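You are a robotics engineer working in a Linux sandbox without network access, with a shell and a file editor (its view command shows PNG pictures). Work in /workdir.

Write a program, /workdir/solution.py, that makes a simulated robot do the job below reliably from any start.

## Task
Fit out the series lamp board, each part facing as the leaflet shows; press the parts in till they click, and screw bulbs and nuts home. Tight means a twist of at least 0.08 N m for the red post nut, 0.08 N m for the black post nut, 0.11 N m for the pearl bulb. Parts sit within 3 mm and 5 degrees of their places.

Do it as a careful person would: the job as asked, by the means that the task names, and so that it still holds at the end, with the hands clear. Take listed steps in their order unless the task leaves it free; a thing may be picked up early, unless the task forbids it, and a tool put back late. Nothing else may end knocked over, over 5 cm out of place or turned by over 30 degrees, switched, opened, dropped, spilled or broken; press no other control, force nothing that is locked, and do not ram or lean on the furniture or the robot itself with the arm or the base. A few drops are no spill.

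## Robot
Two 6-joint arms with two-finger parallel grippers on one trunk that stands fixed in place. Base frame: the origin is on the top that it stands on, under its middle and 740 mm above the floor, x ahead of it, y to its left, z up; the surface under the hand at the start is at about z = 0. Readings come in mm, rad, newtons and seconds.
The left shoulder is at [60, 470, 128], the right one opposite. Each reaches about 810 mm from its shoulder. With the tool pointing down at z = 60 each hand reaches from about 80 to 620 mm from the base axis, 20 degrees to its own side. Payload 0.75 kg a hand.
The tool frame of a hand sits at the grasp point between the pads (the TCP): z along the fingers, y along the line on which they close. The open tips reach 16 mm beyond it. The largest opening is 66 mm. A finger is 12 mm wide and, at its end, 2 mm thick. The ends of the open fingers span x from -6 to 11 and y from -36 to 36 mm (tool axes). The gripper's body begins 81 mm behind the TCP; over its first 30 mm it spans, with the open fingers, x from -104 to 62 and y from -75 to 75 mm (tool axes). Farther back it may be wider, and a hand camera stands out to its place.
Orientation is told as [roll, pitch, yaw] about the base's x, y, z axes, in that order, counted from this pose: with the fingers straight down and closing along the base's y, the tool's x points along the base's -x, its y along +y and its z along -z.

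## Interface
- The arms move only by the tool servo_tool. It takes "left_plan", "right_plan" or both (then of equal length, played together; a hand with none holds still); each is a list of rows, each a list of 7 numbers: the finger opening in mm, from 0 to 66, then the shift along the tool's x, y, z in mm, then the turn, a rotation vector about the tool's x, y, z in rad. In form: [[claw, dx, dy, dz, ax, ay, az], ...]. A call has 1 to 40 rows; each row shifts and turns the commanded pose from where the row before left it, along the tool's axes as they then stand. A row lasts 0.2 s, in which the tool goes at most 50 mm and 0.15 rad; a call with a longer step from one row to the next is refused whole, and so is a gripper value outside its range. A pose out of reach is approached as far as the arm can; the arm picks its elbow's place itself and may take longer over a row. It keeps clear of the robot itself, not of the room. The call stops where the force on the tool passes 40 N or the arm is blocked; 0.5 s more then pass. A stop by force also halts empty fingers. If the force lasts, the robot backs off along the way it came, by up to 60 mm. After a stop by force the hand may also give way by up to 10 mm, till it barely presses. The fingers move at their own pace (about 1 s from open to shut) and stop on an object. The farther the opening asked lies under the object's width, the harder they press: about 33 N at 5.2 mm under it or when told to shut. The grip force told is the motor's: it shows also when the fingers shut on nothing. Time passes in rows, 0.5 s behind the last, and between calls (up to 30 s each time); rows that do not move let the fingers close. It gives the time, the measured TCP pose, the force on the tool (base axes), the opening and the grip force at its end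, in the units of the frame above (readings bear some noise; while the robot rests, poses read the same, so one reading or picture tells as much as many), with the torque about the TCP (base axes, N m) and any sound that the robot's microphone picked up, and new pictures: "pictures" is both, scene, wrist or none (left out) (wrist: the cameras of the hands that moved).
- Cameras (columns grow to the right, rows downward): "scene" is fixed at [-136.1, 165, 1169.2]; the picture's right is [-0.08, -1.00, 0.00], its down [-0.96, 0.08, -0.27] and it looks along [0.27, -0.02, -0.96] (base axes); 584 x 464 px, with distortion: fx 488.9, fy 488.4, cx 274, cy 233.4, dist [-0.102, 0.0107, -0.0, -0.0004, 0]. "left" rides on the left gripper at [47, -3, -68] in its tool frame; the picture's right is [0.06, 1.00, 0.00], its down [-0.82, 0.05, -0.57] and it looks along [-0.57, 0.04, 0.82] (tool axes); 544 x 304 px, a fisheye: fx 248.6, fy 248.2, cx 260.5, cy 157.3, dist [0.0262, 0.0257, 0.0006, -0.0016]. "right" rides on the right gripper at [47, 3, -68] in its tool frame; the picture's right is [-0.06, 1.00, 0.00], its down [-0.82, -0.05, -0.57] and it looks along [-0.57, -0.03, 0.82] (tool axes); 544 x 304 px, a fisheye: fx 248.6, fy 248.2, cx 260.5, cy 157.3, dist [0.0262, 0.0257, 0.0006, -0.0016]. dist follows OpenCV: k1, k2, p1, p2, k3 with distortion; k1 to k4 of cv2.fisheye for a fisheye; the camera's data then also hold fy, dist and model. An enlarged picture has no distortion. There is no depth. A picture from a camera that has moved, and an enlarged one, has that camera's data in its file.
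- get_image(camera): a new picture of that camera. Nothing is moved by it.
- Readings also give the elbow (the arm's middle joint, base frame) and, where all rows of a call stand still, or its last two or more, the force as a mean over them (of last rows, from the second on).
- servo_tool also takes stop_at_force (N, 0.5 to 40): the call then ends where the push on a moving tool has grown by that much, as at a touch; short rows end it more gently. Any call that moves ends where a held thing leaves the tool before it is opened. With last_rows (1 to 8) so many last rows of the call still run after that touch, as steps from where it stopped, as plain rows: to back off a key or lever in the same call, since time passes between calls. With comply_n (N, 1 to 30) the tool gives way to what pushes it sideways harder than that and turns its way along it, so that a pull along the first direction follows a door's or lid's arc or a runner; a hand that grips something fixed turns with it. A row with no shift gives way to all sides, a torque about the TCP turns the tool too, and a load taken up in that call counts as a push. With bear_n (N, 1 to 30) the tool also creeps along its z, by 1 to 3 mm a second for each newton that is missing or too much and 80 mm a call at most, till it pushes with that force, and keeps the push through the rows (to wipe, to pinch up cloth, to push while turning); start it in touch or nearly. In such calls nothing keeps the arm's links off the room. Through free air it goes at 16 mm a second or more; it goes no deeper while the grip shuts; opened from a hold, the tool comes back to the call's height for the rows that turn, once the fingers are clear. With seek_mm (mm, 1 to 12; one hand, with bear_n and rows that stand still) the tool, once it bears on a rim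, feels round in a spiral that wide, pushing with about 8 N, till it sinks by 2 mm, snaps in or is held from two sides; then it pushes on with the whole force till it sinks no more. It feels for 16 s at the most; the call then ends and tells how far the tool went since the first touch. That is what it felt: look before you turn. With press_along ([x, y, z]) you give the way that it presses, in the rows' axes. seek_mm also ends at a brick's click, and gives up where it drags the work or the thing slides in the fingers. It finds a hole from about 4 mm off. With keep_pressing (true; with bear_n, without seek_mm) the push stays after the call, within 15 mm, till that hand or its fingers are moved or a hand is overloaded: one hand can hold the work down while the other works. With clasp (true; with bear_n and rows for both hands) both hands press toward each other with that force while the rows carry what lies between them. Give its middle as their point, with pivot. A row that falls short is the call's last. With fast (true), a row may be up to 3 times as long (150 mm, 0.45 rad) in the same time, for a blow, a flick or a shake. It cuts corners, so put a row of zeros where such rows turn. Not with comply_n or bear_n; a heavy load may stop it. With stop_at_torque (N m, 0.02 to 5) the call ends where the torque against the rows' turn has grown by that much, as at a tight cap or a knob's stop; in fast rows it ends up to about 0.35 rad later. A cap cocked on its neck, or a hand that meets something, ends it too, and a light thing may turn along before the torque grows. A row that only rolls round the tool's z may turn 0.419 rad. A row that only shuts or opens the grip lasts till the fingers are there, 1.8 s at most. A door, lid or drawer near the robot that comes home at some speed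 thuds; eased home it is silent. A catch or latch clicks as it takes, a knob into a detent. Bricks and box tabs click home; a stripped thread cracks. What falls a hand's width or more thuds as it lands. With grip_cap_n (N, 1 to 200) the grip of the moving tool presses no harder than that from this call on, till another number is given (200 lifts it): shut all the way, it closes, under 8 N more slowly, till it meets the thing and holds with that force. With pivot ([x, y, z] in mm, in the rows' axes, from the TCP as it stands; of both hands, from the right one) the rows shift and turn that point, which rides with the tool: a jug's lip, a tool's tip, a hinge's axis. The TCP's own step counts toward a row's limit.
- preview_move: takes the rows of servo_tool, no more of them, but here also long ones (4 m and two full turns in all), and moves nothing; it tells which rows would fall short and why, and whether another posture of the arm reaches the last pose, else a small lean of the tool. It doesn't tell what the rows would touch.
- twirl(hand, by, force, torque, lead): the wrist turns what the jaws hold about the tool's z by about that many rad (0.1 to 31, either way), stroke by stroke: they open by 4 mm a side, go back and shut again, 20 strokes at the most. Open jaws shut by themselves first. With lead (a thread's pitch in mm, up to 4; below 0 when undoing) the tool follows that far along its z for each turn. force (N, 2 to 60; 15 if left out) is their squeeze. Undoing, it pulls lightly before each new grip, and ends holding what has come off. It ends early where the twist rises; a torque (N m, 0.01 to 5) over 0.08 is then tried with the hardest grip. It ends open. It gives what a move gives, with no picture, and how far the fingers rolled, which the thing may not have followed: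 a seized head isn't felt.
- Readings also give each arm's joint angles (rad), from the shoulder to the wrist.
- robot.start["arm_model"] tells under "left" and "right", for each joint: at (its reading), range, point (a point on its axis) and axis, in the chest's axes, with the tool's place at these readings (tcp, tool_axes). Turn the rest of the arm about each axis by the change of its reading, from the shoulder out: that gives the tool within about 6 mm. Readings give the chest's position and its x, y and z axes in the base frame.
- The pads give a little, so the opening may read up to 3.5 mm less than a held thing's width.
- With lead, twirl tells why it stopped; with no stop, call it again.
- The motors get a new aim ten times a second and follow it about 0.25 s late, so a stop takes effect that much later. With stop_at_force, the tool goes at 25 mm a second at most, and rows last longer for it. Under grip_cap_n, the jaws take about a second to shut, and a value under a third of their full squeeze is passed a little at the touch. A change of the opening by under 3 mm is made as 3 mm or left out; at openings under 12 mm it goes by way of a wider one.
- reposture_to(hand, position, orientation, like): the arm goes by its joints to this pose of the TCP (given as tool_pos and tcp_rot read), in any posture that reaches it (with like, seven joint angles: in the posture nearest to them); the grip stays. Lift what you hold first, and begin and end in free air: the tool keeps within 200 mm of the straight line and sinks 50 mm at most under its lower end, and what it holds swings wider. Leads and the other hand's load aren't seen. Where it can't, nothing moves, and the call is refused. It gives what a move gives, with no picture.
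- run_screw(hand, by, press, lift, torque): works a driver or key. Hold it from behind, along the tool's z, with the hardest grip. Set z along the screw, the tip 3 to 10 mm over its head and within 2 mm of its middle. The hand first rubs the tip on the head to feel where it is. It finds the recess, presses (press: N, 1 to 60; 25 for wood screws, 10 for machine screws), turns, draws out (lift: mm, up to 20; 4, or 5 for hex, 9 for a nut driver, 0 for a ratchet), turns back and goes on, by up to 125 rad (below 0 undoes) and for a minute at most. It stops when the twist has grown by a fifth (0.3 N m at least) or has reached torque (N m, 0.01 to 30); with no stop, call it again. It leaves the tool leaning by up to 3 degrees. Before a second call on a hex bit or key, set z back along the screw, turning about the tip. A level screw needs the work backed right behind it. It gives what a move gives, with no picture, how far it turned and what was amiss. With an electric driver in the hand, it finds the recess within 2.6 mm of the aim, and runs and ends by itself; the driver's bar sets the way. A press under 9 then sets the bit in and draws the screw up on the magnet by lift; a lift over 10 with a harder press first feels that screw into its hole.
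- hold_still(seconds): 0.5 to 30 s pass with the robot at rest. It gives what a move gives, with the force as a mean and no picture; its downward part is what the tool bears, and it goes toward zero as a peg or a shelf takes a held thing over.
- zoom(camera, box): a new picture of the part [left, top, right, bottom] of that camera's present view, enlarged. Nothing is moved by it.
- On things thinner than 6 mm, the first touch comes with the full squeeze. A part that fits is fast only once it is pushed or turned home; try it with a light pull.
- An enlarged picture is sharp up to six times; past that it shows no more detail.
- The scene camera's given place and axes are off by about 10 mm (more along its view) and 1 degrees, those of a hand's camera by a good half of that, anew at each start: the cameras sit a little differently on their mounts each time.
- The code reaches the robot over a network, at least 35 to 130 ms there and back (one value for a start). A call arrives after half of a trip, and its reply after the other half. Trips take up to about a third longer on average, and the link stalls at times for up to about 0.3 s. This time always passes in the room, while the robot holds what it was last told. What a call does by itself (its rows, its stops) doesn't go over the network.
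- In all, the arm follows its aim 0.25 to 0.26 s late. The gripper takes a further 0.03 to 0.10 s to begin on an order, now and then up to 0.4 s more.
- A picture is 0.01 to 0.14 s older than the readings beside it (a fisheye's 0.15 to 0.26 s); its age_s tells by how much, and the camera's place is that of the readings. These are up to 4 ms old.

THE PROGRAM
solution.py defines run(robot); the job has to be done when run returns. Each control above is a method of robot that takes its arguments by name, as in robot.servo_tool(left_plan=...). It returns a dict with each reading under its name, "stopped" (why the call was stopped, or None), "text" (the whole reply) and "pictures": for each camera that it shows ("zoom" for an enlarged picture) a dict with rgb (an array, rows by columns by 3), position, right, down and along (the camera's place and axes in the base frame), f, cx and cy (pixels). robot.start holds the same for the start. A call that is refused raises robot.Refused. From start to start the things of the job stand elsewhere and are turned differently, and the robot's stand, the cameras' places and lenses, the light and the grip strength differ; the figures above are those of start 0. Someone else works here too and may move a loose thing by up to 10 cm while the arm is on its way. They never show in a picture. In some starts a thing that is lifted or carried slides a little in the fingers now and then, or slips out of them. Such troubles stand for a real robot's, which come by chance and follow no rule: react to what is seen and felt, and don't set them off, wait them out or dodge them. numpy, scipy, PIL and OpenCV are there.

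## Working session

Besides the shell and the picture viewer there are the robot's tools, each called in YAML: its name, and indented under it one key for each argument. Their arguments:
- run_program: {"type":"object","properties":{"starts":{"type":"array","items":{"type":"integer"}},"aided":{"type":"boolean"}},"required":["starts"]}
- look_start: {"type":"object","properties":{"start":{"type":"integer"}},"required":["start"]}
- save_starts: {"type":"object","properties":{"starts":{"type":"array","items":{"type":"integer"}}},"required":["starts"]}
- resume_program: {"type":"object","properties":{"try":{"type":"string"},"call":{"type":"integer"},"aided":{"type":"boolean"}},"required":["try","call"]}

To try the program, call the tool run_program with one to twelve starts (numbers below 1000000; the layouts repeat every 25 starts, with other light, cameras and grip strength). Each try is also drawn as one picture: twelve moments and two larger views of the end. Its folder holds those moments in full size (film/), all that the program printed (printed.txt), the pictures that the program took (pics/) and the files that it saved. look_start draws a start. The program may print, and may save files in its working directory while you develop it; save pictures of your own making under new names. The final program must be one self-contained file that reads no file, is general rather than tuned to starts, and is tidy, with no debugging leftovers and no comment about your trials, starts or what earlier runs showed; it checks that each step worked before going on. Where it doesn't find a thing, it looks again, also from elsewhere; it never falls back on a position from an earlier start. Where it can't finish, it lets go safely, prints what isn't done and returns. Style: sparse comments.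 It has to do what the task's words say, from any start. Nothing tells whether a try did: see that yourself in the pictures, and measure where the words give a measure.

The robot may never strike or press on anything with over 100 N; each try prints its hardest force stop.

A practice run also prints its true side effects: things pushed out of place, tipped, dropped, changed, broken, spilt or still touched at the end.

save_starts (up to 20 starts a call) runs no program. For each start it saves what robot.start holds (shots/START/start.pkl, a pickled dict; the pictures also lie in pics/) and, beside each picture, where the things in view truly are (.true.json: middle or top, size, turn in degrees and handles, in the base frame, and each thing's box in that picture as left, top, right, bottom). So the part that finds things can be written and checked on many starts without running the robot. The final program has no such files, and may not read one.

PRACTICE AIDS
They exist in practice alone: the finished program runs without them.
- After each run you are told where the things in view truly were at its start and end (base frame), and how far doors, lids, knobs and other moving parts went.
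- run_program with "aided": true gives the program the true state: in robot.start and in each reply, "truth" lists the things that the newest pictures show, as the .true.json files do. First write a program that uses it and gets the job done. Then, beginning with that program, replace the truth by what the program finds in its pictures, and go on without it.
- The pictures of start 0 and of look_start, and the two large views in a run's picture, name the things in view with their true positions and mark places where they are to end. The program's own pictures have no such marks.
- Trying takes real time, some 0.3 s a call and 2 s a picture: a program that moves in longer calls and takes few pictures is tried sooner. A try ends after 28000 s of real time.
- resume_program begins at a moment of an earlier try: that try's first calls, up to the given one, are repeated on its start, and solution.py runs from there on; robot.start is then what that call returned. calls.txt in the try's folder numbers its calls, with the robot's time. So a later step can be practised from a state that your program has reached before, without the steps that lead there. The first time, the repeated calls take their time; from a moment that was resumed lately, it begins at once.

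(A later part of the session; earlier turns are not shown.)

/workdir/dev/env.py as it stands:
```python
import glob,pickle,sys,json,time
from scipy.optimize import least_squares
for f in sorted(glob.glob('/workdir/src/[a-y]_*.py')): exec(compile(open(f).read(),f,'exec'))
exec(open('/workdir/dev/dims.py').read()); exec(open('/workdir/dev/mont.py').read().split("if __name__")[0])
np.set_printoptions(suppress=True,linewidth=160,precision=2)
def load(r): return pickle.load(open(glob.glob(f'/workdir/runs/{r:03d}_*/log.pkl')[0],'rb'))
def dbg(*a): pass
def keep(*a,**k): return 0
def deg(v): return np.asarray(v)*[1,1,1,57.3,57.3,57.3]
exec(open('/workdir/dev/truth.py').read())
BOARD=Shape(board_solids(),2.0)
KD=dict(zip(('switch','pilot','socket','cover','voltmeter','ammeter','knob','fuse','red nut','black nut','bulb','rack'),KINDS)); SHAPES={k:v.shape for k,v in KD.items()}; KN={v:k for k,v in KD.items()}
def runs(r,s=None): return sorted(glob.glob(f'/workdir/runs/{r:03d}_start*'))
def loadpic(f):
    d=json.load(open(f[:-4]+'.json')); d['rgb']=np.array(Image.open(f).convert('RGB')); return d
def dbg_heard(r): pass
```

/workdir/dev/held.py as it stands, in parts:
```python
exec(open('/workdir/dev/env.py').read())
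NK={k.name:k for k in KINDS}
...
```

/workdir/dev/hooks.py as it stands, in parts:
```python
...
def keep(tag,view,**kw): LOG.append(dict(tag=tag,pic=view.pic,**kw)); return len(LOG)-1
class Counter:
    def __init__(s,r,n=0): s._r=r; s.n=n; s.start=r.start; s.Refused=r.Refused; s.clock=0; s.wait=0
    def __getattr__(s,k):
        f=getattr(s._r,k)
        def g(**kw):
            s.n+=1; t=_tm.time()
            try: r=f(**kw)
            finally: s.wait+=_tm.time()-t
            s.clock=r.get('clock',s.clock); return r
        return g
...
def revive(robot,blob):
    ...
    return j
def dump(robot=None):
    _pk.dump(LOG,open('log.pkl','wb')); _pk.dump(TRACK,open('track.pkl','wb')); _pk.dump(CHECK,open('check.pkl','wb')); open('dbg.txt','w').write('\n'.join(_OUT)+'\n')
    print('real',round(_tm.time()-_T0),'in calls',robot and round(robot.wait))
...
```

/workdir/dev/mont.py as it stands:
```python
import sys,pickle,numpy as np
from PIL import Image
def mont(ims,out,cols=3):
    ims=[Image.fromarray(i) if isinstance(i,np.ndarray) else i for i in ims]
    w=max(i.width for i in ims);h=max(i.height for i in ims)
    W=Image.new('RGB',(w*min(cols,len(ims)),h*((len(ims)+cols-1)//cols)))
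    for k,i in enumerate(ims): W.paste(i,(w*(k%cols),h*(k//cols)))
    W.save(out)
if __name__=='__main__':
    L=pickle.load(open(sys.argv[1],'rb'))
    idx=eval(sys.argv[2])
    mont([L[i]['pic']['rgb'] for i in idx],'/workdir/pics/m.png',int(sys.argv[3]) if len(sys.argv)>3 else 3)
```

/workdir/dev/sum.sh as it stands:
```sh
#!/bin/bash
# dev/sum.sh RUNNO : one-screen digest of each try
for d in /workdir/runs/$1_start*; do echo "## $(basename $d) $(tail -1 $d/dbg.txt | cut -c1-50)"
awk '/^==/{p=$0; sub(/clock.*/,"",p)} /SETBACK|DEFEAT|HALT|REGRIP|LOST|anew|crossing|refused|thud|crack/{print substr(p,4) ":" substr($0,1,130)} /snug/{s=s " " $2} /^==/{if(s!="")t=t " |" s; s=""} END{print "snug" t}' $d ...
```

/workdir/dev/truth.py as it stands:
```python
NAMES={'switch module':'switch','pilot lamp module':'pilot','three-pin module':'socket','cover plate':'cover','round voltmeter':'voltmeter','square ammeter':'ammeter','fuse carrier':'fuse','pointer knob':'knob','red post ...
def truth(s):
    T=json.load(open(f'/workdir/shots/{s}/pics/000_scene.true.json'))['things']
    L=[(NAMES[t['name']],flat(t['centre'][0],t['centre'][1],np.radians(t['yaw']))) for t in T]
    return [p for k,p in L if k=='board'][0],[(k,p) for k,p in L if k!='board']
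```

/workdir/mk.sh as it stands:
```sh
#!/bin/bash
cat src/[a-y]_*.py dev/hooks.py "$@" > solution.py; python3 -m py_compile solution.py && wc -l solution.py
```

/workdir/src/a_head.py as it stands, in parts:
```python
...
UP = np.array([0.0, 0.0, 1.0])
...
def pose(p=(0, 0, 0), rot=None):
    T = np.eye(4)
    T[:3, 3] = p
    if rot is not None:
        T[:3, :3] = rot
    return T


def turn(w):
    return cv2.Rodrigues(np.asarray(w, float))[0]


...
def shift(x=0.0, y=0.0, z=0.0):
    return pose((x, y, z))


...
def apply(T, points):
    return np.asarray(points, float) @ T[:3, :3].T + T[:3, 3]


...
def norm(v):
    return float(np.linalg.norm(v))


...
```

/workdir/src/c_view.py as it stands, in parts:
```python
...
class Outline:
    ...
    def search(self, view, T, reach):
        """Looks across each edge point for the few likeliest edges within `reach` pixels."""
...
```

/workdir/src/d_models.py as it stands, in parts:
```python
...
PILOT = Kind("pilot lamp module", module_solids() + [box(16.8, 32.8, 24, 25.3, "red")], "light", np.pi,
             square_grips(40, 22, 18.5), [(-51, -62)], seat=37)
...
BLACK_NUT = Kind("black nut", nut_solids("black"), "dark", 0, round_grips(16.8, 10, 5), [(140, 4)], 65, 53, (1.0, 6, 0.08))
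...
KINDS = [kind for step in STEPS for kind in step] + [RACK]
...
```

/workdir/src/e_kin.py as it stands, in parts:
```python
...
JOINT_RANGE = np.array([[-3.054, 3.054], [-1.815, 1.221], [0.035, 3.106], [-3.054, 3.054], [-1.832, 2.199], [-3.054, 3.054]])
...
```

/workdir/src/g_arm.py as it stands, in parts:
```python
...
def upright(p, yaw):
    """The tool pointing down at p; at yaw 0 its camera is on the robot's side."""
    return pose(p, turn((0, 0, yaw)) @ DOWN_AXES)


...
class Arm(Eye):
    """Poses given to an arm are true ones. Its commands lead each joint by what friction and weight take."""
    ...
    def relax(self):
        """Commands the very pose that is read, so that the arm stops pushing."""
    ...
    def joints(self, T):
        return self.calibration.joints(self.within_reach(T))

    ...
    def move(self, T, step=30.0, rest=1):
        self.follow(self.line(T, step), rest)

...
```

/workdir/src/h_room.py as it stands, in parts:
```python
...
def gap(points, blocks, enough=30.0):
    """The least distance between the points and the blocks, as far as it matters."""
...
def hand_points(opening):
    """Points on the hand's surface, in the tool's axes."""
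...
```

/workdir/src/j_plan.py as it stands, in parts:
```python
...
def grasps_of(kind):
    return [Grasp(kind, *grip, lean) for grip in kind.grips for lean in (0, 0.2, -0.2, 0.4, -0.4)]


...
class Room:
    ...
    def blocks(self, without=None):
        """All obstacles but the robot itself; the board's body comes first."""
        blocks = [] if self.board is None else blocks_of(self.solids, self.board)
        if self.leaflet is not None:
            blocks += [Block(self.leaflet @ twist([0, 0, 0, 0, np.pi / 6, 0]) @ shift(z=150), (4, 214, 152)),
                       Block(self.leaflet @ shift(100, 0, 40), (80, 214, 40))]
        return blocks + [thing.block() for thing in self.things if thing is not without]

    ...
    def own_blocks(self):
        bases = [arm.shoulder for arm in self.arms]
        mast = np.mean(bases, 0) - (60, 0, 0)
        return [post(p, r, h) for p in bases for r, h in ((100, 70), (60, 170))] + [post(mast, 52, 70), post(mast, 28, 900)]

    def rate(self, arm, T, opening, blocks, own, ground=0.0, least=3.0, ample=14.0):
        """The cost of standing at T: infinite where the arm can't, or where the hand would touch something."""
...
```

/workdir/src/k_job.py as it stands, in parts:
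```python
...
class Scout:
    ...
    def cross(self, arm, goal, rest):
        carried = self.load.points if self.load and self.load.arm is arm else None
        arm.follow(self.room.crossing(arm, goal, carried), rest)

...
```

run_program:
  starts: [6,7,8]

```text
start 6: the program ran to its end; ended at 1063 s after 593 calls; force stops 0; side effects: none; picture: runs/025_start6/film.png
truly, at the start (base frame, mm): series lamp board middle [264.0, -66.0, 38.0], turned 22.0 degrees; switch module middle [224.0, 313.0, 14.0], turned -174.0 degrees; switch module middle [36.0, 234.0, 14.0], turned 111.0 degrees; switch module middle [289.0, 169.0, 14.0], turned 28.0 degrees; pilot lamp module middle [219.0, 244.0, 13.0], turned -94.0 degrees; three-pin module middle [422.0, 199.0, 12.0], turned -84.0 degrees; cover plate middle [405.0, 346.0, 5.0], turned 91.0 degrees; round voltmeter middle [295.0, -496.0, 13.0], turned -152.0 degrees; square ammeter middle [249.0, -393.0, 13.0], turned 39.0 degrees; fuse carrier middle [558.0, 258.0, 15.0], turned 51.0 degrees; fuse carrier middle [193.0, 133.0, 15.0], turned -41.0 degrees; pointer knob middle [456.0, -513.0, 9.0], turned -103.0 degrees; red post nut middle [620.0, -347.0, 9.0], turned 0.0 degrees; black post nut middle [169.0, -398.0, 9.0], turned 46.0 degrees; pearl bulb middle [491.0, -348.0, 38.0], turned -10.0 degrees; pearl bulb middle [297.0, -290.0, 38.0], turned 21.0 degrees
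truly, at the end (base frame, mm): series lamp board middle [264.0, -66.0, 38.0], turned 22.0 degrees; switch module middle [187.0, -163.0, 51.0], turned 22.0 degrees; switch module middle [213.0, -153.0, 51.0], turned 22.0 degrees; switch module middle [162.0, -174.0, 51.0], turned 22.0 degrees; pilot lamp module middle [239.0, -142.0, 50.0], turned -158.0 degrees; three-pin module middle [276.0, -128.0, 49.0], turned 22.0 degrees; cover plate middle [224.0, -149.0, 53.0], turned 22.0 degrees; round voltmeter middle [304.0, 18.0, 49.0], turned 22.0 degrees; square ammeter middle [369.0, 44.0, 49.0], turned 22.0 degrees; fuse carrier middle [206.0, -85.0, 66.0], turned 21.0 degrees; fuse carrier middle [137.0, -113.0, 66.0], turned 21.0 degrees; pointer knob middle [281.0, -55.0, 57.0], turned 22.0 degrees; red post nut middle [341.0, -31.0, 62.0], turned 49.0 degrees; black post nut middle [169.0, -398.0, 9.0], turned 46.0 degrees; pearl bulb middle [491.0, -348.0, 38.0], turned -10.0 degrees; pearl bulb middle [297.0, -290.0, 38.0], turned 21.0 degrees
aborted
setbacks 6
real 1127 in calls 1075

start 7: the program ran to its end; ended at 1588 s after 811 calls; force stops 0; side effects: none; picture: runs/025_start7/film.png
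truly, at the start (base frame, mm): series lamp board middle [322.0, -70.0, 38.0], turned -88.0 degrees; switch module middle [159.0, 18.0, 14.0], turned -52.0 degrees; switch module middle [82.0, 311.0, 14.0], turned -108.0 degrees; switch module middle [530.0, 218.0, 14.0], turned 168.0 degrees; pilot lamp module middle [48.0, 115.0, 13.0], turned -77.0 degrees; three-pin module middle [407.0, 179.0, 12.0], turned 67.0 degrees; cover plate middle [251.0, 295.0, 5.0], turned -177.0 degrees; round voltmeter middle [310.0, -341.0, 13.0], turned -99.0 degrees; square ammeter middle [499.0, -454.0, 13.0], turned 76.0 degrees; fuse carrier middle [472.0, 54.0, 15.0], turned 96.0 degrees; fuse carrier middle [152.0, -85.0, 15.0], turned 75.0 degrees; pointer knob middle [335.0, -481.0, 9.0], turned 159.0 degrees; red post nut middle [259.0, -507.0, 9.0], turned -138.0 degrees; black post nut middle [166.0, -261.0, 9.0], turned 117.0 degrees; pearl bulb middle [484.0, -251.0, 38.0], turned 176.0 degrees; pearl bulb middle [188.0, -549.0, 38.0], turned -162.0 degrees
truly, at the end (base frame, mm): series lamp board middle [328.0, -72.0, 38.0], turned -90.0 degrees; switch module middle [265.0, 62.0, 51.0], turned -90.0 degrees; switch module middle [265.0, 34.0, 51.0], turned -90.0 degrees; switch module middle [459.0, 145.0, 13.0], turned -30.0 degrees; pilot lamp module middle [265.0, -22.0, 50.0], turned -90.0 degrees; three-pin module middle [265.0, -61.0, 49.0], turned -90.0 degrees; cover plate middle [265.0, -5.0, 53.0], turned -90.0 degrees; round voltmeter middle [391.0, -140.0, 49.0], turned -90.0 degrees; square ammeter middle [392.0, -210.0, 49.0], turned -90.0 degrees; fuse carrier middle [331.0, -13.0, 66.0], turned 90.0 degrees; fuse carrier middle [330.0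, 62.0, 66.0], turned 91.0 degrees; pointer knob middle [332.0, -92.0, 57.0], turned -91.0 degrees; red post nut middle [332.0, -157.0, 62.0], turned -101.0 degrees; black post nut middle [333.0, -212.0, 62.0], turned 104.0 degrees; pearl bulb middle [390.0, -2.0, 94.0], turned 11.0 degrees; pearl bulb middle [389.0, 68.0, 94.0], turned 133.0 degrees
failed switch module it is nowhere to be seen
setbacks 4
real 1651 in calls 1577

start 8: the program ran to its end; ended at 354 s after 164 calls; force stops 0; side effects: none; picture: runs/025_start8/film.png
truly, at the start (base frame, mm): series lamp board middle [196.0, 53.0, 38.0], turned -93.0 degrees; switch module middle [464.0, 265.0, 14.0], turned 0.0 degrees; switch module middle [229.0, 271.0, 14.0], turned 99.0 degrees; switch module middle [244.0, 434.0, 14.0], turned 114.0 degrees; pilot lamp module middle [39.0, 314.0, 13.0], turned -159.0 degrees; three-pin module middle [459.0, 145.0, 12.0], turned -48.0 degrees; cover plate middle [377.0, 387.0, 5.0], turned -82.0 degrees; round voltmeter middle [424.0, 18.0, 13.0], turned 153.0 degrees; square ammeter middle [168.0, -358.0, 13.0], turned -93.0 degrees; fuse carrier middle [370.0, 124.0, 15.0], turned -73.0 degrees; fuse carrier middle [199.0, 365.0, 15.0], turned -123.0 degrees; pointer knob middle [219.0, -427.0, 9.0], turned 20.0 degrees; red post nut middle [200.0, -170.0, 9.0], turned -80.0 degrees; black post nut middle [326.0, -278.0, 9.0], turned -125.0 degrees; pearl bulb middle [368.0, -97.0, 38.0], turned -103.0 degrees; pearl bulb middle [504.0, -353.0, 38.0], turned -75.0 degrees
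truly, at the end (base frame, mm): series lamp board middle [196.0, 53.0, 38.0], turned -93.0 degrees; switch module middle [141.0, 191.0, 51.0], turned -93.0 degrees; switch module middle [139.0, 163.0, 51.0], turned -93.0 degrees; switch module middle [138.0, 136.0, 51.0], turned -94.0 degrees; pilot lamp module middle [39.0, 314.0, 13.0], turned -159.0 degrees; three-pin module middle [459.0, 145.0, 12.0], turned -48.0 degrees; cover plate middle [377.0, 387.0, 5.0], turned -82.0 degrees; round voltmeter middle [424.0, 18.0, 13.0], turned 153.0 degrees; square ammeter middle [168.0, -358.0, 13.0], turned -93.0 degrees; fuse carrier middle [370.0, 124.0, 15.0], turned -73.0 degrees; fuse carrier middle [199.0, 365.0, 15.0], turned -123.0 degrees; pointer knob middle [219.0, -427.0, 9.0], turned 20.0 degrees; red post nut middle [200.0, -170.0, 9.0], turned -80.0 degrees; black post nut middle [326.0, -278.0, 9.0], turned -125.0 degrees; pearl bulb middle [368.0, -97.0, 38.0], turned -103.0 degrees; pearl bulb middle [504.0, -353.0, 38.0], turned -75.0 degrees
aborted
setbacks 6
real 380 in calls 336
```

```bash
cd /workdir; dev/sum.sh 025
```

```text
## 025_start6   SETBACK there is no way to bring it to its place
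switch module (-79, -62) call 109 : REGRIP 39.00
pilot lamp module (-51, -62) call 162 : REGRIP 38.60
voltmeter (68, 63) call 307 : SETBACK it doesn't click
voltmeter (68, 63) call 307 : REGRIP 49.50
ammeter (138, 63) call 359 : SETBACK it doesn't go in
fuse carrier (-60, 4) call 452 : SETBACK the fingers didn't close on it squarely
black nut (140, 4) call 546 : SETBACK there is no way to bring it to its place
snug | 0.22 0.23
## 025_start7 == end call 811 clock 1587.60
switch module (-79, -62) call 88 : HALT clock: 181.5 | stopped in row 12 (left hand): the held thing left the tool; the commanded pose is now the measured one
switch module (-79, -62) call 88 : SETBACK stopped in row 12 (left hand): the held thing left the tool; the commanded pose is now the measured one
switch module (-79, -62) call 88 : LOST at [419.71 162.14 86.27] 96
switch module (-79, -62) call 88 : HALT clock: 211.4 | right hand out of reach, approached as far as the arm can: row 20 (row 20: joint 5 at its end (1 is at t
switch module (-79, -62) call 88 : HALT clock: 224.5 | right hand out of reach, approached as far as the arm can: row 16 (row 16: joint 5 at its end (1 is at t
switch module (-79, -62) call 88 : DEFEAT it is nowhere to be seen
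cover plate (-68, -62) call 292 : HALT clock: 708.0 | stopped in row 5 (left hand): the held thing left the tool; the commanded pose is now the measured one
cover plate (-68, -62) call 292 : SETBACK stopped in row 5 (left hand): the held thing left the tool; the commanded pose is now the measured one
cover plate (-68, -62) call 292 : LOST at [271.65 289.94 100.99] 303
ammeter (138, 63) call 359 : SETBACK it doesn't go in
fuse carrier (-60, 4) call 452 : SETBACK the fingers didn't close on it squarely
bulb (-140, 63) call 693 : REGRIP 42.50
snug | 0.17 0.19 0.21 0.19 0.14 0.19 0.27 | 0.17 0.14 0.19 0.17 0.15 0.29 0.28 | 0.26 0.33 | 0.38 | 0.51
## 025_start8   SETBACK there is no way to bring it to its place
switch module (-135, -62) call 70 : SETBACK the fingers didn't close on it squarely
switch module (-135, -62) call 70 : SETBACK it isn't where it was
pilot lamp module (-51, -62) call 144 : SETBACK there is no way to bring it to its place
snug
```

```bash
cd /workdir && grep -n -B8 -A6 "LOST" runs/025_start7/dbg.txt | grep -v -e "seen " | cut -c1-150; grep -n -i "thud\|HEARD" runs/025_start7/dbg.txt | head -5; python3 - <<'EOF'
exec(open('dev/env.py').read())
L=pickle.load(open('runs/025_start7/log.pkl','rb'))
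k=[i for i,e in enumerate(L) if e['tag']=='look'][:4]; print(k)
ims=[L[i]['pic']['rgb'] for i in k]
mont(ims,'pics/m.png',2)
EOF
```

```text
82-== switch module (-79, -62) call 88 clock 168.80
83-  route left final 12.86 lean 0 w 40 d 4.00 at [545.4  218.41] 167.57
84-    part 31 0.76 0.76 [-0.07 -0.42 -1.08 -0.21 -0.62 -0.14]
85-    near 33 0.77 [-0.37 -0.05  0.19 -0.18  0.02 -0.01]
86-      settled 0 [-0.55 -0.4  -0.56]
87-    grip 38.80 40 33.50
88-      HALT clock: 181.5 | stopped in row 12 (left hand): the held thing left the tool; the commanded pose is now the measured one
89-  SETBACK stopped in row 12 (left hand): the held thing left the tool; the commanded pose is now the measured one
90:  LOST at [419.71 162.14  86.27] 96
91-        look 34
92-        look 35
95-  lacking ['switch module'] 78
96-  lacking ['switch module'] 36
--
203-== cover plate (-68, -62) call 292 clock 690.20
204-  route left final 5.96 lean 0 w 58 d 3 at [268.26 297.41] -177.51
205-    part 104 0.71 0.71 [ 0.69 -0.46 -0.61  0.08 -0.12 -0.02]
206-    near 106 0.51 [-0.03  0.56 -0.57 -0.04 -0.3  -0.04]
207-      settled 3 [ 0.39 -0.7   0.25]
208-    grip 57.10 58 32.30
209-      HALT clock: 708.0 | stopped in row 5 (left hand): the held thing left the tool; the commanded pose is now the measured one
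210-  SETBACK stopped in row 5 (left hand): the held thing left the tool; the commanded pose is now the measured one
211:  LOST at [271.65 289.94 100.99] 303
212-        look 107
213-        look 108
215-  lacking [] 601
216-  route left final 6.02 lean 0 w 58 d 3 at [268.13 302.12] -178.04
217-    part 112 0.72 0.72 [ 0.86 -0.29 -0.69  0.1  -0.13  0.02]
56:      HEARD snap 130.30
57:      bear 24 [-0.8, 1.9, 28.6] clock: 130.3 | heard: snap
79:      HEARD snap 165.60
80:      bear 24 [-0.6, 1.5, 27.6] clock: 165.6 | heard: snap
175:      HEARD snap 644.00
[34, 35, 107, 108]
```

View /workdir/pics/m.png

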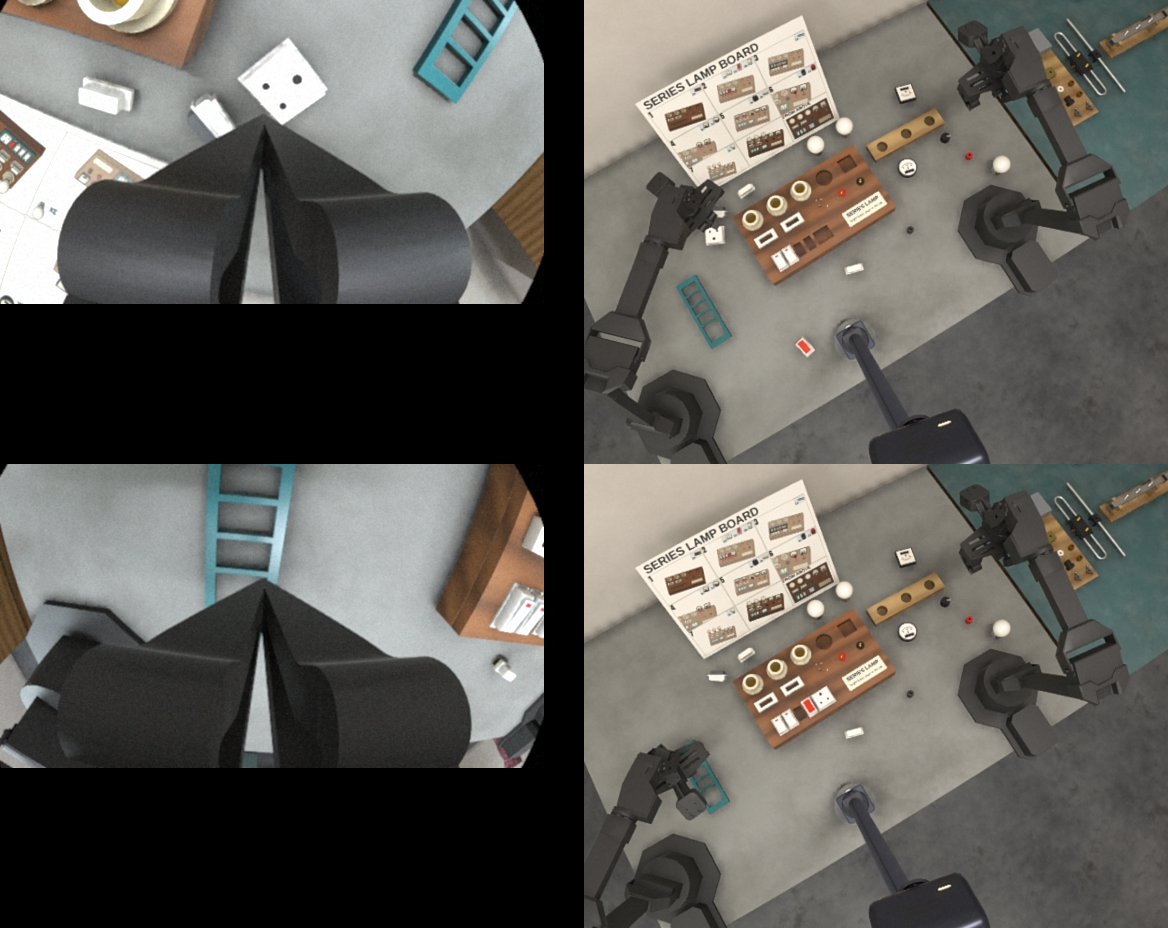

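```bash
cd /workdir && for d in runs/02[0135]_start*; do echo "## $d"; awk '/^==/{p=$2 " " $3} /held [0-9]/{l=$0; gsub(/[][]/," ",l); n=split(l,a," "); m=0; for(i=5;i<=7;i++) if(a[i]>2||a[i]<-2) m=1; for(i=8;i<=10;i++) if(a[i]>3||a[i]<-3) m=1; if(m) print p ":" $0}' $d/dbg.txt | tr -s ' ' | cut -c1-110; done
```

```text
## runs/020_start1
switch module: held 30 0.67 in tool [-0.12 0.29 -0.57 0. -0.22 0.47] H [ 1.3 0.3 29.54]
switch module: held 36 0.58 in tool [0.92 0.39 0.47 0.28 0.98 0.02] H [ 2.86 0.24 30.36]
switch module: held 42 0.60 in tool [-0.08 0.57 0.53 0.2 0.21 -0.05] H [-5.8 0.47 31.27]
pilot lamp: held 48 0.55 in tool [-0.23 0.29 -0.22 -0.09 0.69 -0.08] H [-1.95 0.34 30.11]
three-pin module: held 54 0.71 in tool [-1.89 0.3 6.83 0.08 6.88 0.17] H [ 3.05 0.26 37.34]
three-pin module: held 56 0.45 in tool [ 4.04 0.16 -5.03 -1.19 -10.12 -0.71] H [ 0.49 1.2 32.26]
three-pin module: held 58 0.67 in tool [ 4.71 -0.28 -2.39 0.95 -13.26 1.1 ] H [-2.22 0.33 29.13]
cover plate: held 64 0.47 in tool [ 0.19 0.34 0.19 -0.04 0.09 0.24] H [ 3.55 0.36 18.62]
ammeter (138,: held 325 0.73 in tool [ 0.44 0.36 -0.13 -0.01 -0.05 0.15] H [ 2.48 0.37 31.25]
knob (20,: held 331 0.74 in tool [ 0.7 0.38 -1.21 0.08 0.22 0.09] H [ 2.48 0.36 19.01]
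fuse carrier: held 337 0.62 in tool [-2.22 0.59 0.89 1.56 6.02 1.15] H [ 2.68 -0.23 33.15]
fuse carrier: held 339 0.53 in tool [-0.59 1.2 -0.43 2.5 4.27 1.06] H [ 4.57 -0.4 32.38]
fuse carrier: held 341 0.54 in tool [-0.37 -0.45 0.12 -1.01 0.85 -0.35] H [ 4.68 -0.31 32.44]
fuse carrier: held 343 0.58 in tool [-0.28 -0.26 -0.48 -1.73 2.13 -0.76] H [ 5.61 0.34 31.75]
fuse carrier: held 347 0.57 in tool [-2.1 0.53 0.52 0.79 6.49 0.63] H [ 3.6 0.12 32.97]
fuse carrier: held 353 0.60 in tool [ 1.95 0.13 2.53 -1.27 -0.57 0.11] H [ 3.21 0.86 35.52]
red nut: held 359 0.49 in tool [ 1.94 0.4 0.19 -0.16 -0.74 -0. ] H [ 2.02 0.46 21.65]
black nut: held 365 0.77 in tool [-0.47 0.59 1.06 -0.2 -0.68 0. ] H [-1.16 0.66 21.46]
bulb (-140,: held 409 0.30 in tool [ 0.79 0.39 0.58 0.36 -3.8 0. ] H [-2.32 0.04 56.27]
bulb (0,: held 410 0.24 in tool [ 0.77 0.39 0.55 0.2 -3.7 0. ] H [-2.24 0.2 56.25]
bulb (0,: held 411 0.28 in tool [ 0.62 0.18 0.63 -3.31 -1.87 0. ] H [-0.61 3.4 56.31]
bulb (0,: held 412 0.27 in tool [-0.13 0.54 0.14 0.79 -5.46 0.01] H [-4.86 -0.23 55.71]
bulb (0,: held 413 0.27 in tool [-0.17 0.5 0.16 -0.03 -5.33 -0.04] H [-4.76 0.53 55.75]
bulb (0,: held 414 0.28 in tool [-0.23 0.59 0.22 1.84 -4.7 0. ] H [-4.22 -1.19 55.83]
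bulb (0,: held 415 0.28 in tool [-0.19 0.5 0.19 0.17 -5.34 0. ] H [-4.79 0.33 55.77]
bulb (0,: held 416 0.26 in tool [-0.25 0.59 0.21 1.85 -4.62 0. ] H [-4.16 -1.21 55.82]
## runs/021_start2
knob (20,: held 66 0.54 [-1.98 -0.1 1.44 -0.03 -6. -1.43] [-1.98 -0.1 1.44 -0.03 -6. -1.43]
knob (20,: held 70 0.56 [-2.36 -0.03 1.44 -0.35 -6.02 -1.6 ] [-2.36 -0.03 1.44 -0.35 -6.02 -1.6 ]
bulb (-70,: held 111 0.14 [-4.82 2.26 -1.75 1.31 -2.92 0.11] [-4.82 2.26 -1.75 1.31 -2.92 0.11]
bulb (-70,: held 112 0.20 [-4.92 2.86 -1.85 0.04 -2.3 0.05] [-4.92 2.86 -1.85 0.04 -2.3 0.05]
## runs/023_start4
pilot lamp: held 41 0.35 0.49 [ 0.81 -0.02 -1.24 0.62 7.14 0.12]
ammeter (138,: held 61 0.73 0.73 [ 0.46 -0.34 2.5 0.13 0.28 -0.06]
## runs/023_start5
fuse carrier: held 79 0.75 0.75 [ 0.47 -0.08 2.53 -0.39 1.05 -0.3 ]
bulb (-140,: held 103 0.47 0.54 [-0.51 -0.03 -2.98 0.26 -4.06 -0. ]
bulb (-140,: held 107 0.65 0.65 [ 0.87 0.05 -2.18 0.4 0.06 0.01]
## runs/025_start6
switch module: held 46 0.80 0.80 [-1.16 0.11 2.54 0.14 -0.02 0.23]
three-pin module: held 70 0.77 0.77 [-2.16 0.1 -0.38 -0.17 0.33 -0.02]
cover plate: held 81 0.57 0.57 [-2.21 0.09 0.79 0.05 -0.35 0.01]
voltmeter (68,: held 90 0.74 0.81 [-0.06 -0.07 -1.18 -3.81 -0.75 -0.1 ]
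knob (20,: held 105 0.77 0.77 [-0.71 0.05 -2.19 0.01 -0.18 0.42]
## runs/025_start7
ammeter (138,: held 126 0.41 0.75 [-1.28 0.42 5.99 0.53 2.67 0.25]
ammeter (138,: held 128 0.22 0.55 [-0.36 -0.05 1.73 -1.46 17.34 0.07]
bulb (-70,: held 164 0.61 0.61 [-1.6 0.14 -2.21 0.21 -1.02 -0. ]
## runs/025_start8
```

```bash
cd /workdir && F="grep -v -e seen -e lacking"; sed -n '/== voltm/,/== knob/p' runs/025_start6/dbg.txt | $F | grep -v "  lower"| uniq | cut -c1-130; sed -n '/== fuse carrier (-60/,/== red/p' runs/025_start6/dbg.txt | $F | head -8 | cut -c1-130;  sed -n '/== fuse carrier (-60/,/== red/p' runs/025_start7/dbg.txt | $F | head -8 | cut -c1-130; sed -n '/== switch module (-135/,/== switch module (-107/p' runs/025_start8/dbg.txt | $F | head -14 | cut -c1-130
```

```text
== voltmeter (68, 63) call 307 clock 557.50
  route right final 4.99 lean 0 w 50.40 d 4.50 at [ 297.78 -501.91] -152.28
    part 83 0.84 0.84 [ 0.53 -1.1   4.    0.56  0.34 -0.1 ]
    near 85 0.80 [ 0.27  0.09 -1.15  0.28  0.08  0.01]
      settled 0 [-0.04  0.34 -1.09]
    grip 49.50 50.40 33.40
    held 86 0.83 0.83 [-0.32  0.15 -1.    0.35 -0.25 -0.37]
    board 87 0.71 395 [-0.13 -0.45 -0.03 -0.12  0.18  0.15]
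      settled 3 [-0.94  0.12  0.9 ]
    offered [ 0.84 -0.46 50.1  -0.11 -0.15 -0.13]
      at [ 0.91  0.13 49.98  0.33 -0.58 -0.33]
      bear 8 [6.3, 12.6, 11.1] clock: 590.6
      at [ 1.64  1.39 49.81  1.02 -1.53 -0.73]
      bear 8 [1.0, 1.7, 2.8] clock: 599.4 | the right tool went since the first touch: [-3.2, -1.9, -9.7] | stopped in row 8 (righ
      at [-1.43  2.11 39.95  2.7  -2.83 -0.21]
    held 88 0.74 0.74 [-0.09 -0.    0.   -0.06  0.68 -0.09]
      at [ 0.48 -0.03 40.24  2.14 -3.33 -0.23]
      bear 24 [-0.5, 0.5, 26.6] clock: 602.8
    held 89 0.75 0.75 [ 0.11  0.01 -0.59 -0.71 -0.16 -0.01]
      at [ 0.69  0.29 39.9   2.32 -3.33 -0.24]
      bear 30 [-2.1, -1.6, 31.8] clock: 606.4
      at [-0.02  2.64 37.63  3.08 -4.16 -0.36]
      HEARD snap 607.30
      HEARD pop 608.90
  SETBACK it doesn't click
    held 90 0.74 0.81 [-0.06 -0.07 -1.18 -3.81 -0.75 -0.1 ]
    board 91 0.72 377 [-0.02 -0.21  0.25 -0.08  0.14  0.16]
      settled 0 [-0.27 -0.22 -0.58]
    offered [ 0.34  0.11 51.58  0.27 -0.6   0.22]
      at [-2.05  1.36 40.15  0.17  0.44  0.22]
    held 92 0.68 0.72 [0.03 0.01 0.   0.01 2.65 0.49]
      at [ 0.6  -0.9  39.5  -1.58 -1.42 -0.48]
      settled 1 [-0.43  0.17  0.82]
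      REGRIP 49.50
      HEARD snap 632.00
      bear 24 [-2.9, -2.6, 28.0] clock: 632.0 | heard: snap
      at [ 0.03 -0.09 37.97  0.69 -0.7  -0.43]
== ammeter (138, 63) call 359 clock 635.40
  route right final 30.57 lean 0.40 w 48 d 4.00 at [ 251.78 -397.78] 38.72
    part 93 0.84 0.84 [ 0.29  0.51 -0.09  0.29 -0.13 -0.07]
    near 95 0.68 [ 0.17  0.11  0.06  0.27  0.05 -0.08]
      settled 2 [-0.05 -0.03  0.57]
    grip 46.80 48 32.60
    held 96 0.73 0.73 [-1.49  0.01  0.1  -0.02  0.19  0.06]
    board 97 0.58 433 [-0.33  0.99  0.81 -0.16 -0.15  0.31]
      settled 2 [0.47 0.48 1.33]
    offered [-0.61 -0.27 49.67 -0.41  0.18  0.37]
      at [ 0.8  -0.03 45.48 -0.23 -0.09  0.31]
      bear 24 [-2.5, -7.9, 24.6] clock: 674.8
    held 98 0.73 0.73 [ 0.09 -0.02 -0.57  0.3  -0.68 -0.33]
      at [ 2.39  1.5  46.02  0.75 -1.09  0.43]
  SETBACK it doesn't go in
    held 99 0.73 0.73 [-0.03  0.03  0.05  0.2  -0.29  0.11]
    board 100 0.57 430 [-0.14  1.3   0.81 -0.18 -0.11  0.28]
      settled 3 [-0.14 -0.51 -2.48]
    offered [ 0.32  0.41 53.48  0.14 -0.07  0.11]
      at [-0.9  -1.31 42.53  0.83 -0.34 -0.09]
      bear 24 [-2.7, -10.6, 24.5] clock: 692.9
    held 101 0.73 0.73 [-0.   -0.02 -0.19 -0.06 -0.77 -0.05]
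      at [ 0.6   0.47 35.67  1.54 -1.34  0.01]
      HEARD snap 696.60
      bear 30 [-1.2, -7.8, 33.1] clock: 696.6 | heard: snap
      at [-0.43 -0.33 34.1   2.75 -1.41 -0.13]
      HEARD pop 697.50
      HEARD snap 698.50
== knob (20, 4) call 405 clock 700.00
== fuse carrier (-60, 4) call 452 clock 775.20
  route left final 23.25 lean -0.20 w 36 d 4.00 at [565.95 250.77] 50.17
    part 113 0.87 0.87 [ 0.08 -0.92 -0.43  0.17 -0.2  -0.04]
    near 115 0.88 [-0.12 -0.11 -0.01 -0.01 -0.1  -0.04]
      settled 0 [0.15 0.54 0.63]
    grip 40.60 36 32.80
  SETBACK the fingers didn't close on it squarely
  route left final 25.59 lean -0.40 w 36 d 4.00 at [566.7  250.24] 50.13
== fuse carrier (-60, 4) call 452 clock 954.80
  route left final 14.11 lean -0.20 w 14 d 4.00 at [486.85  56.66] 95.42
    part 142 0.82 0.82 [-2.03  0.3  -0.03  0.36 -0.14  0.2 ]
    near 144 0.80 [-0.27  0.14  0.2   0.1  -0.13  0.04]
      settled 3 [-0.18 -0.61  4.83]
    grip 16.70 14 32.70
  SETBACK the fingers didn't close on it squarely
  route left final 16.19 lean -0.20 w 36 d 4.00 at [486.74  54.61] 95.62
== switch module (-135, -62) call 70 clock 213.50
  route left final 2.31 lean 0 w 40 d 4.00 at [480.29 270.54] 0.84
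    part 32 0.75 0.75 [-0.16  0.81 -0.78 -0.28  0.21 -0.57]
    near 34 0.76 [ 0.2   0.18 -0.26 -0.3   0.02  0.03]
      settled 0 [ 0.68 -0.13  0.95]
    grip 44.70 40 31.50
  SETBACK the fingers didn't close on it squarely
  route left final 5.22 lean 0 w 22 d 4.00 at [480.11 271.35] 0.27
    part 35 0.03 0.14 [16.55 -2.01  2.88  0.16 -0.19  2.51]
  SETBACK it isn't where it was
  route left final 3.38 lean 0 w 22 d 4.00 at [477.26 273.48] -89.53
    part 38 0.82 0.82 [ 0.33  0.45 -0.59  0.04 -0.02 -0.02]
    near 40 0.77 [ 0.25  0.46 -0.93 -0.23 -0.13 -0.03]
      settled 0 [ 0.19 -0.59 -0.31]
```

```bash
cd /workdir && cat > dev/rev.py <<'EOF'
exec(open('/workdir/dev/env.py').read())
import zlib,base64
_h=open('/workdir/dev/hooks.py').read(); _d=dbg
exec(_h[_h.index('class Counter'):_h.index('def dump')].replace('_pk','pickle').replace('_zl','zlib').replace('_b64','base64').replace('_tm','time'))
class Fake: start={}; Refused=Exception
NK={k.name:k for k in KINDS}
def rev(run,call): return revive(Fake(),base64.b64encode(pickle.load(open(f'/workdir/runs/{run}/check.pkl','rb'))[call]))
EOF
cat > dev/t30.py <<'EOF'
exec(open('/workdir/dev/rev.py').read())
for run,call,kind,ai in (('025_start6',546,BLACK_NUT,1),('025_start8',144,PILOT,0)):
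    j=rev(run,call); r=j.room; arm=j.arms[ai]
    th=[t for t in r.things if t.kind is kind][0]; print(kind.name,th.T[:2,3],'shoulder',arm.shoulder,norm((th.T[:3,3]-arm.shoulder)[:2]))
    rows=[]
    for g in grasps_of(kind):
        T=th.T@g.T; pts=apply(T,hand_points(g.opening)); q=arm.calibration.joints(T)
        m=np.minimum(q - JOINT_RANGE[:, 0], JOINT_RANGE[:, 1] - q)
        rows.append((gap(pts,r.own_blocks(),26),gap(pts,r.blocks(th),14),m.min(),m.argmin(),g.lean,g.width,r.rate(arm,T,g.opening,r.blocks(th),r.own_blocks()),q))
    for x in sorted(rows,key=lambda x:-x[0])[:8]: print(np.round(x[:7],2),x[7])
EOF
python3 dev/t30.py; sed -n '/== black nut/,$p' runs/025_start6/dbg.txt | grep -v -e seen -e lacking | head; sed -n '/== pilot/,$p' runs/025_start8/dbg.txt | grep -v -e seen -e lacking | head -8|cut -c1-200
```

```text
black nut [ 171.34 -401.82] shoulder [  63.63 -476.72  128.16] 131.19656153543778
[21.71  6.13  0.54  2.    0.4  16.8  21.72] [ 0.62 -0.13  2.57 -0.07  1.1   0.01]
[16.61 -5.92  0.53  2.    0.4  16.8    inf] [ 0.77 -0.14  2.58 -0.17  1.09 -0.17]
[15.09 13.54  0.52  2.    0.4  16.8  18.2 ] [ 0.47 -0.15  2.58  0.04  1.09  0.18]
[14.92  6.42  0.42  2.    0.2  16.8  36.05] [ 0.63 -0.31  2.68 -0.07  0.96  0.02]
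[11.35  5.75 -0.08  5.   -0.4  16.8    inf] [ 0.62 -0.13  2.57 -0.07  1.1  -3.13]
[ 9.61  2.56  0.42  2.    0.2  16.8    inf] [ 0.72 -0.32  2.69 -0.14  0.96 -0.24]
[ 8.86 -3.37  0.26  5.   -0.4  16.8    inf] [ 0.92 -0.17  2.61 -0.28  1.06  2.8 ]
[ 8.82 14.    0.1   5.   -0.4  16.8    inf] [ 0.47 -0.15  2.58  0.04  1.09 -2.96]
pilot lamp module [ 54.4  314.44] shoulder [ 73.06 465.86 127.81] 152.5604560707568
[26.   14.    0.6   2.    0.4  22.    0.43] [ 1.49 -0.13  2.5   0.26  1.15  0.29]
[26.   14.    0.21  5.   -0.4  22.    4.27] [ 1.49 -0.15  2.51  0.26  1.15 -2.85]
[25.73 14.    0.5   2.    0.2  22.    0.59] [ 1.56 -0.3   2.61  0.21  1.01  0.38]
[13.56 14.    0.39  2.    0.   22.   24.05] [ 1.66 -0.46  2.72  0.12  0.87  0.55]
[12.95 14.    0.3   5.   -0.2  22.   29.68] [ 1.56 -0.31  2.62  0.21  1.01 -2.75]
[10.28 14.    0.4   5.   -0.4  40.   41.04] [ 2.02 -0.22  2.58 -0.17  1.09  2.65]
[ 9.66 14.    0.53  2.    0.4  40.   40.75] [ 2.03 -0.2   2.58 -0.17  1.09 -0.48]
[ 3.71 14.    0.45  2.   -0.2  40.     inf] [ 1.87 -0.36  2.66 -0.07  0.97  2.44]
== black nut (140, 4) call 546 clock 951.40
      preview right hand would fall short: row 5 (row 5: the arm would meet the robot's body; short by 38.0 mm and 0.017 rad; no clear posture reaches the last pose
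  SETBACK there is no way to bring it to its place
      preview right hand would fall short: row 4 (row 4: the arm would meet the robot's body; short by 54.0 mm and 0.017 rad; no clear posture reaches the last pose
  SETBACK there is no way to bring it to its place
      preview right hand would fall short: row 4 (row 4: the arm would meet the robot's body; short by 30.0 mm and 0.017 rad; no clear posture reaches the last pose
  SETBACK there is no way to bring it to its place
== pilot lamp module (-51, -62) call 144 clock 332.90
      preview left hand would fall short: row 7 (row 7: the arm would meet the robot's body; short by 11.0 mm and 0.0 rad; no clear posture reaches the last pose fr
      preview left hand would fall short: row 3 (row 3: the arm would meet the robot's body; short by 38.0 mm and 0.017 rad; no clear posture reaches the last pose 
  SETBACK there is no way to bring it to its place
      preview left hand would fall short: row 5 (row 5: the arm would meet the robot's body; short by 14.0 mm and 0.0 rad; no clear posture reaches the last pose fr
      preview left hand would fall short: row 6 (row 6: the arm would meet the robot's body; short by 37.0 mm and 0.017 rad; no clear posture reaches the last pose 
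  SETBACK there is no way to bring it to its place
      preview left hand would fall short: row 5 (row 5: the arm would meet the robot's body; short by 14.0 mm and 0.0 rad; no clear posture reaches the last pose fr
```

```bash
cd /workdir && cat > dev/e16.py <<'EOF'
import re
def run(robot):
    out=[]
    arm=Arm(robot,'right'); arm.relax()
    S=arm.chain.shoulder*(1,1,0)
    arm.move(upright(S+(280,150,200),0.5)); arm.relax()
    def probe(b,z,yaw,lean,side,op):
        way=np.array([np.cos(b),np.sin(b),0]); tang=np.cross(UP,way)
        R=turn(way*side)@turn(tang*lean)@upright((0,0,0),b+yaw)[:3,:3]
        P=lambda r,h: pose(S+way*r+UP*h,R)@shift(z=-16)
        arm.claw=op
        mid=upright(S+way*300+UP*150,b+yaw/2)
        rows=arm.rows(arm.aim,[mid,P(280,z),P(40,z)],(1000.,3.))
        try: t=robot.preview_move(right_plan=rows)['text']
        except robot.Refused as e: t='REF '+str(e)
        out.append((b,z,yaw,lean,side,op,len(rows),t))
    for z in (5,40,75,120):
        for lean in (0,0.2,0.4,0.6,0.8):
            for yaw in (0,0.5,1.0,1.57,2.1,2.6,2.95,-1.57): probe(0.6,z,yaw,lean,0,40)
    for b in (-0.5,0,1.1,1.6,2.0):
        for yaw in (0,1.57): probe(b,15,yaw,0.2,0,40)
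    for op in (10,66):
        for yaw in (0,1.57): probe(0.6,15,yaw,0.2,0,op)
    _pk.dump(out,open('probe.pkl','wb'))
EOF
./mk.sh dev/e16.py; python3 - <<'EOF'
exec(open('dev/env.py').read())
ds=[]
for s in range(20):
    B,th=truth(s)
    for k,P in th:
        d=min(np.hypot(P[0,3]-60,abs(P[1,3])-470),999); ds.append((round(d),s,k))
print(sorted(ds)[:16])
EOF
```

```text
2058 solution.py
[(124, 19, 'knob'), (124, 19, 'pilot'), (128, 17, 'switch'), (129, 0, 'fuse'), (130, 16, 'switch'), (131, 6, 'black nut'), (133, 9, 'switch'), (133, 17, 'ammeter'), (138, 1, 'pilot'), (139, 13, 'bulb'), (141, 13, 'red nut'), (146, 2, 'knob'), (148, 5, 'pilot'), (149, 10, 'red nut'), (150, 2, 'bulb'), (150, 7, 'bulb')]
```

run_program:
  starts: [6]

```text
start 6: the program ran to its end; ended at 30 s after 177 calls; force stops 0; side effects: none; picture: runs/026_start6/film.png
truly, at the start (base frame, mm): series lamp board middle [264.0, -66.0, 38.0], turned 22.0 degrees; switch module middle [224.0, 313.0, 14.0], turned -174.0 degrees; switch module middle [36.0, 234.0, 14.0], turned 111.0 degrees; switch module middle [289.0, 169.0, 14.0], turned 28.0 degrees; pilot lamp module middle [219.0, 244.0, 13.0], turned -94.0 degrees; three-pin module middle [422.0, 199.0, 12.0], turned -84.0 degrees; cover plate middle [405.0, 346.0, 5.0], turned 91.0 degrees; round voltmeter middle [295.0, -496.0, 13.0], turned -152.0 degrees; square ammeter middle [249.0, -393.0, 13.0], turned 39.0 degrees; fuse carrier middle [558.0, 258.0, 15.0], turned 51.0 degrees; fuse carrier middle [193.0, 133.0, 15.0], turned -41.0 degrees; pointer knob middle [456.0, -513.0, 9.0], turned -103.0 degrees; red post nut middle [620.0, -347.0, 9.0], turned 0.0 degrees; black post nut middle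 [169.0, -398.0, 9.0], turned 46.0 degrees; pearl bulb middle [491.0, -348.0, 38.0], turned -10.0 degrees; pearl bulb middle [297.0, -290.0, 38.0], turned 21.0 degrees
truly, at the end (base frame, mm): series lamp board middle [264.0, -66.0, 38.0], turned 22.0 degrees; switch module middle [224.0, 313.0, 14.0], turned -174.0 degrees; switch module middle [36.0, 234.0, 14.0], turned 111.0 degrees; switch module middle [289.0, 169.0, 14.0], turned 28.0 degrees; pilot lamp module middle [219.0, 244.0, 13.0], turned -94.0 degrees; three-pin module middle [422.0, 199.0, 12.0], turned -84.0 degrees; cover plate middle [405.0, 346.0, 5.0], turned 91.0 degrees; round voltmeter middle [295.0, -496.0, 13.0], turned -152.0 degrees; square ammeter middle [249.0, -393.0, 13.0], turned 39.0 degrees; fuse carrier middle [558.0, 258.0, 15.0], turned 51.0 degrees; fuse carrier middle [193.0, 133.0, 15.0], turned -41.0 degrees; pointer knob middle [456.0, -513.0, 9.0], turned -103.0 degrees; red post nut middle [620.0, -347.0, 9.0], turned 0.0 degrees; black post nut middle [169.0, -398.0, 9.0], turned 46.0 degrees; pearl bulb middle [491.0, -348.0, 38.0], turned -10.0 degrees; pearl bulb middle [297.0, -290.0, 38.0], turned 21.0 degrees
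```

```bash
cd /workdir && python3 - <<'EOF'
import pickle,re,glob
o=pickle.load(open(glob.glob('runs/026_*/probe.pkl')[0],'rb'))
print(o[0][-1][:500])
def val(e):
    m=re.search(r'row (\d+): ([^;]*); short by ([\d.]+) mm and ([\d.]+)',e[-1])
    if not m: return '   ok' if 'every row' in e[-1] else '   ??'
    return f"{40+float(m[3]):4.0f}{'m' if 'meet' in m[2] else 'j'}" if int(m[1])==e[6] else f'  r{m[1]} '
for i in range(0,160,8): print(o[i][1],o[i][3],' '.join(val(e) for e in o[i:i+8]))
for e in o[160:]: print(e[:6],val(e),end='; ')
EOF
```

```text
right hand would fall short: row 3 (row 3: the arm would meet the robot's body; short by 93.0 mm and 0.0 rad; no clear posture reaches the last pose from here)
5 0  133m  160m  183m  177m  184m  160m  159m  176m
5 0.2  119m  145m  169m  162m  169m  147m  129m  162m
5 0.4  110m  133m  152m  150m  154m  134m  117m  149m
5 0.6  105m  128m  144m  147m  142m  126m  111m  145m
5 0.8  100m  124m  139m  143m  135m  122m  106m  144m
40 0  124m  148m  172m  169m  172m  150m  136m  169m
40 0.2  120m  138m  160m  159m  160m  139m  124m  158m
40 0.4  119m  137m  151m  150m  150m  134m  120m  149m
40 0.6  118m  134m  147m  148m  145m  131m  118m  147m
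40 0.8  118m  132m  140m  143m  138m  129m  118m  144m
75 0  120m  139m  156m  154m  153m  135m  120m  153m
75 0.2  120m  138m  153m  151m  150m  132m  120m  150m
75 0.4  119m  135m  138m  100m  131m  133m  120m  102m
75 0.6  118m  127m   95m   95m   94m  125m  118m   97m
75 0.8  118m  120m   97m   97m   97m  119m  117m   95m
120 0   56m   73m   85m   79m   78m   66m   55m   83m
120 0.2   55m   55m   64m   66m   67m   65m   54m   66m
120 0.4   54m   52m   59m   62m   62m   60m   56m   62m
120 0.6   52m   48m   52m   57m   56m   55m   54m   55m
120 0.8   51m   44m   54m   55m   49m   50m   51m   55m
(-0.5, 15, 0, 0.2, 0, 40)  121m; (-0.5, 15, 1.57, 0.2, 0, 40)  165m; (0, 15, 0, 0.2, 0, 40)  124m; (0, 15, 1.57, 0.2, 0, 40)  158m; (1.1, 15, 0, 0.2, 0, 40)  125m; (1.1, 15, 1.57, 0.2, 0, 40)  161m; (1.6, 15, 0, 0.2, 0, 40)  120m; (1.6, 15, 1.57, 0.2, 0, 40)  159m; (2.0, 15, 0, 0.2, 0, 40)  116m; (2.0, 15, 1.57, 0.2, 0, 40)  160m; (0.6, 15, 0, 0.2, 0, 10)  119m; (0.6, 15, 1.57, 0.2, 0, 10)  162m; (0.6, 15, 0, 0.2, 0, 66)  119m; (0.6, 15, 1.57, 0.2, 0, 66)  162m; 
```

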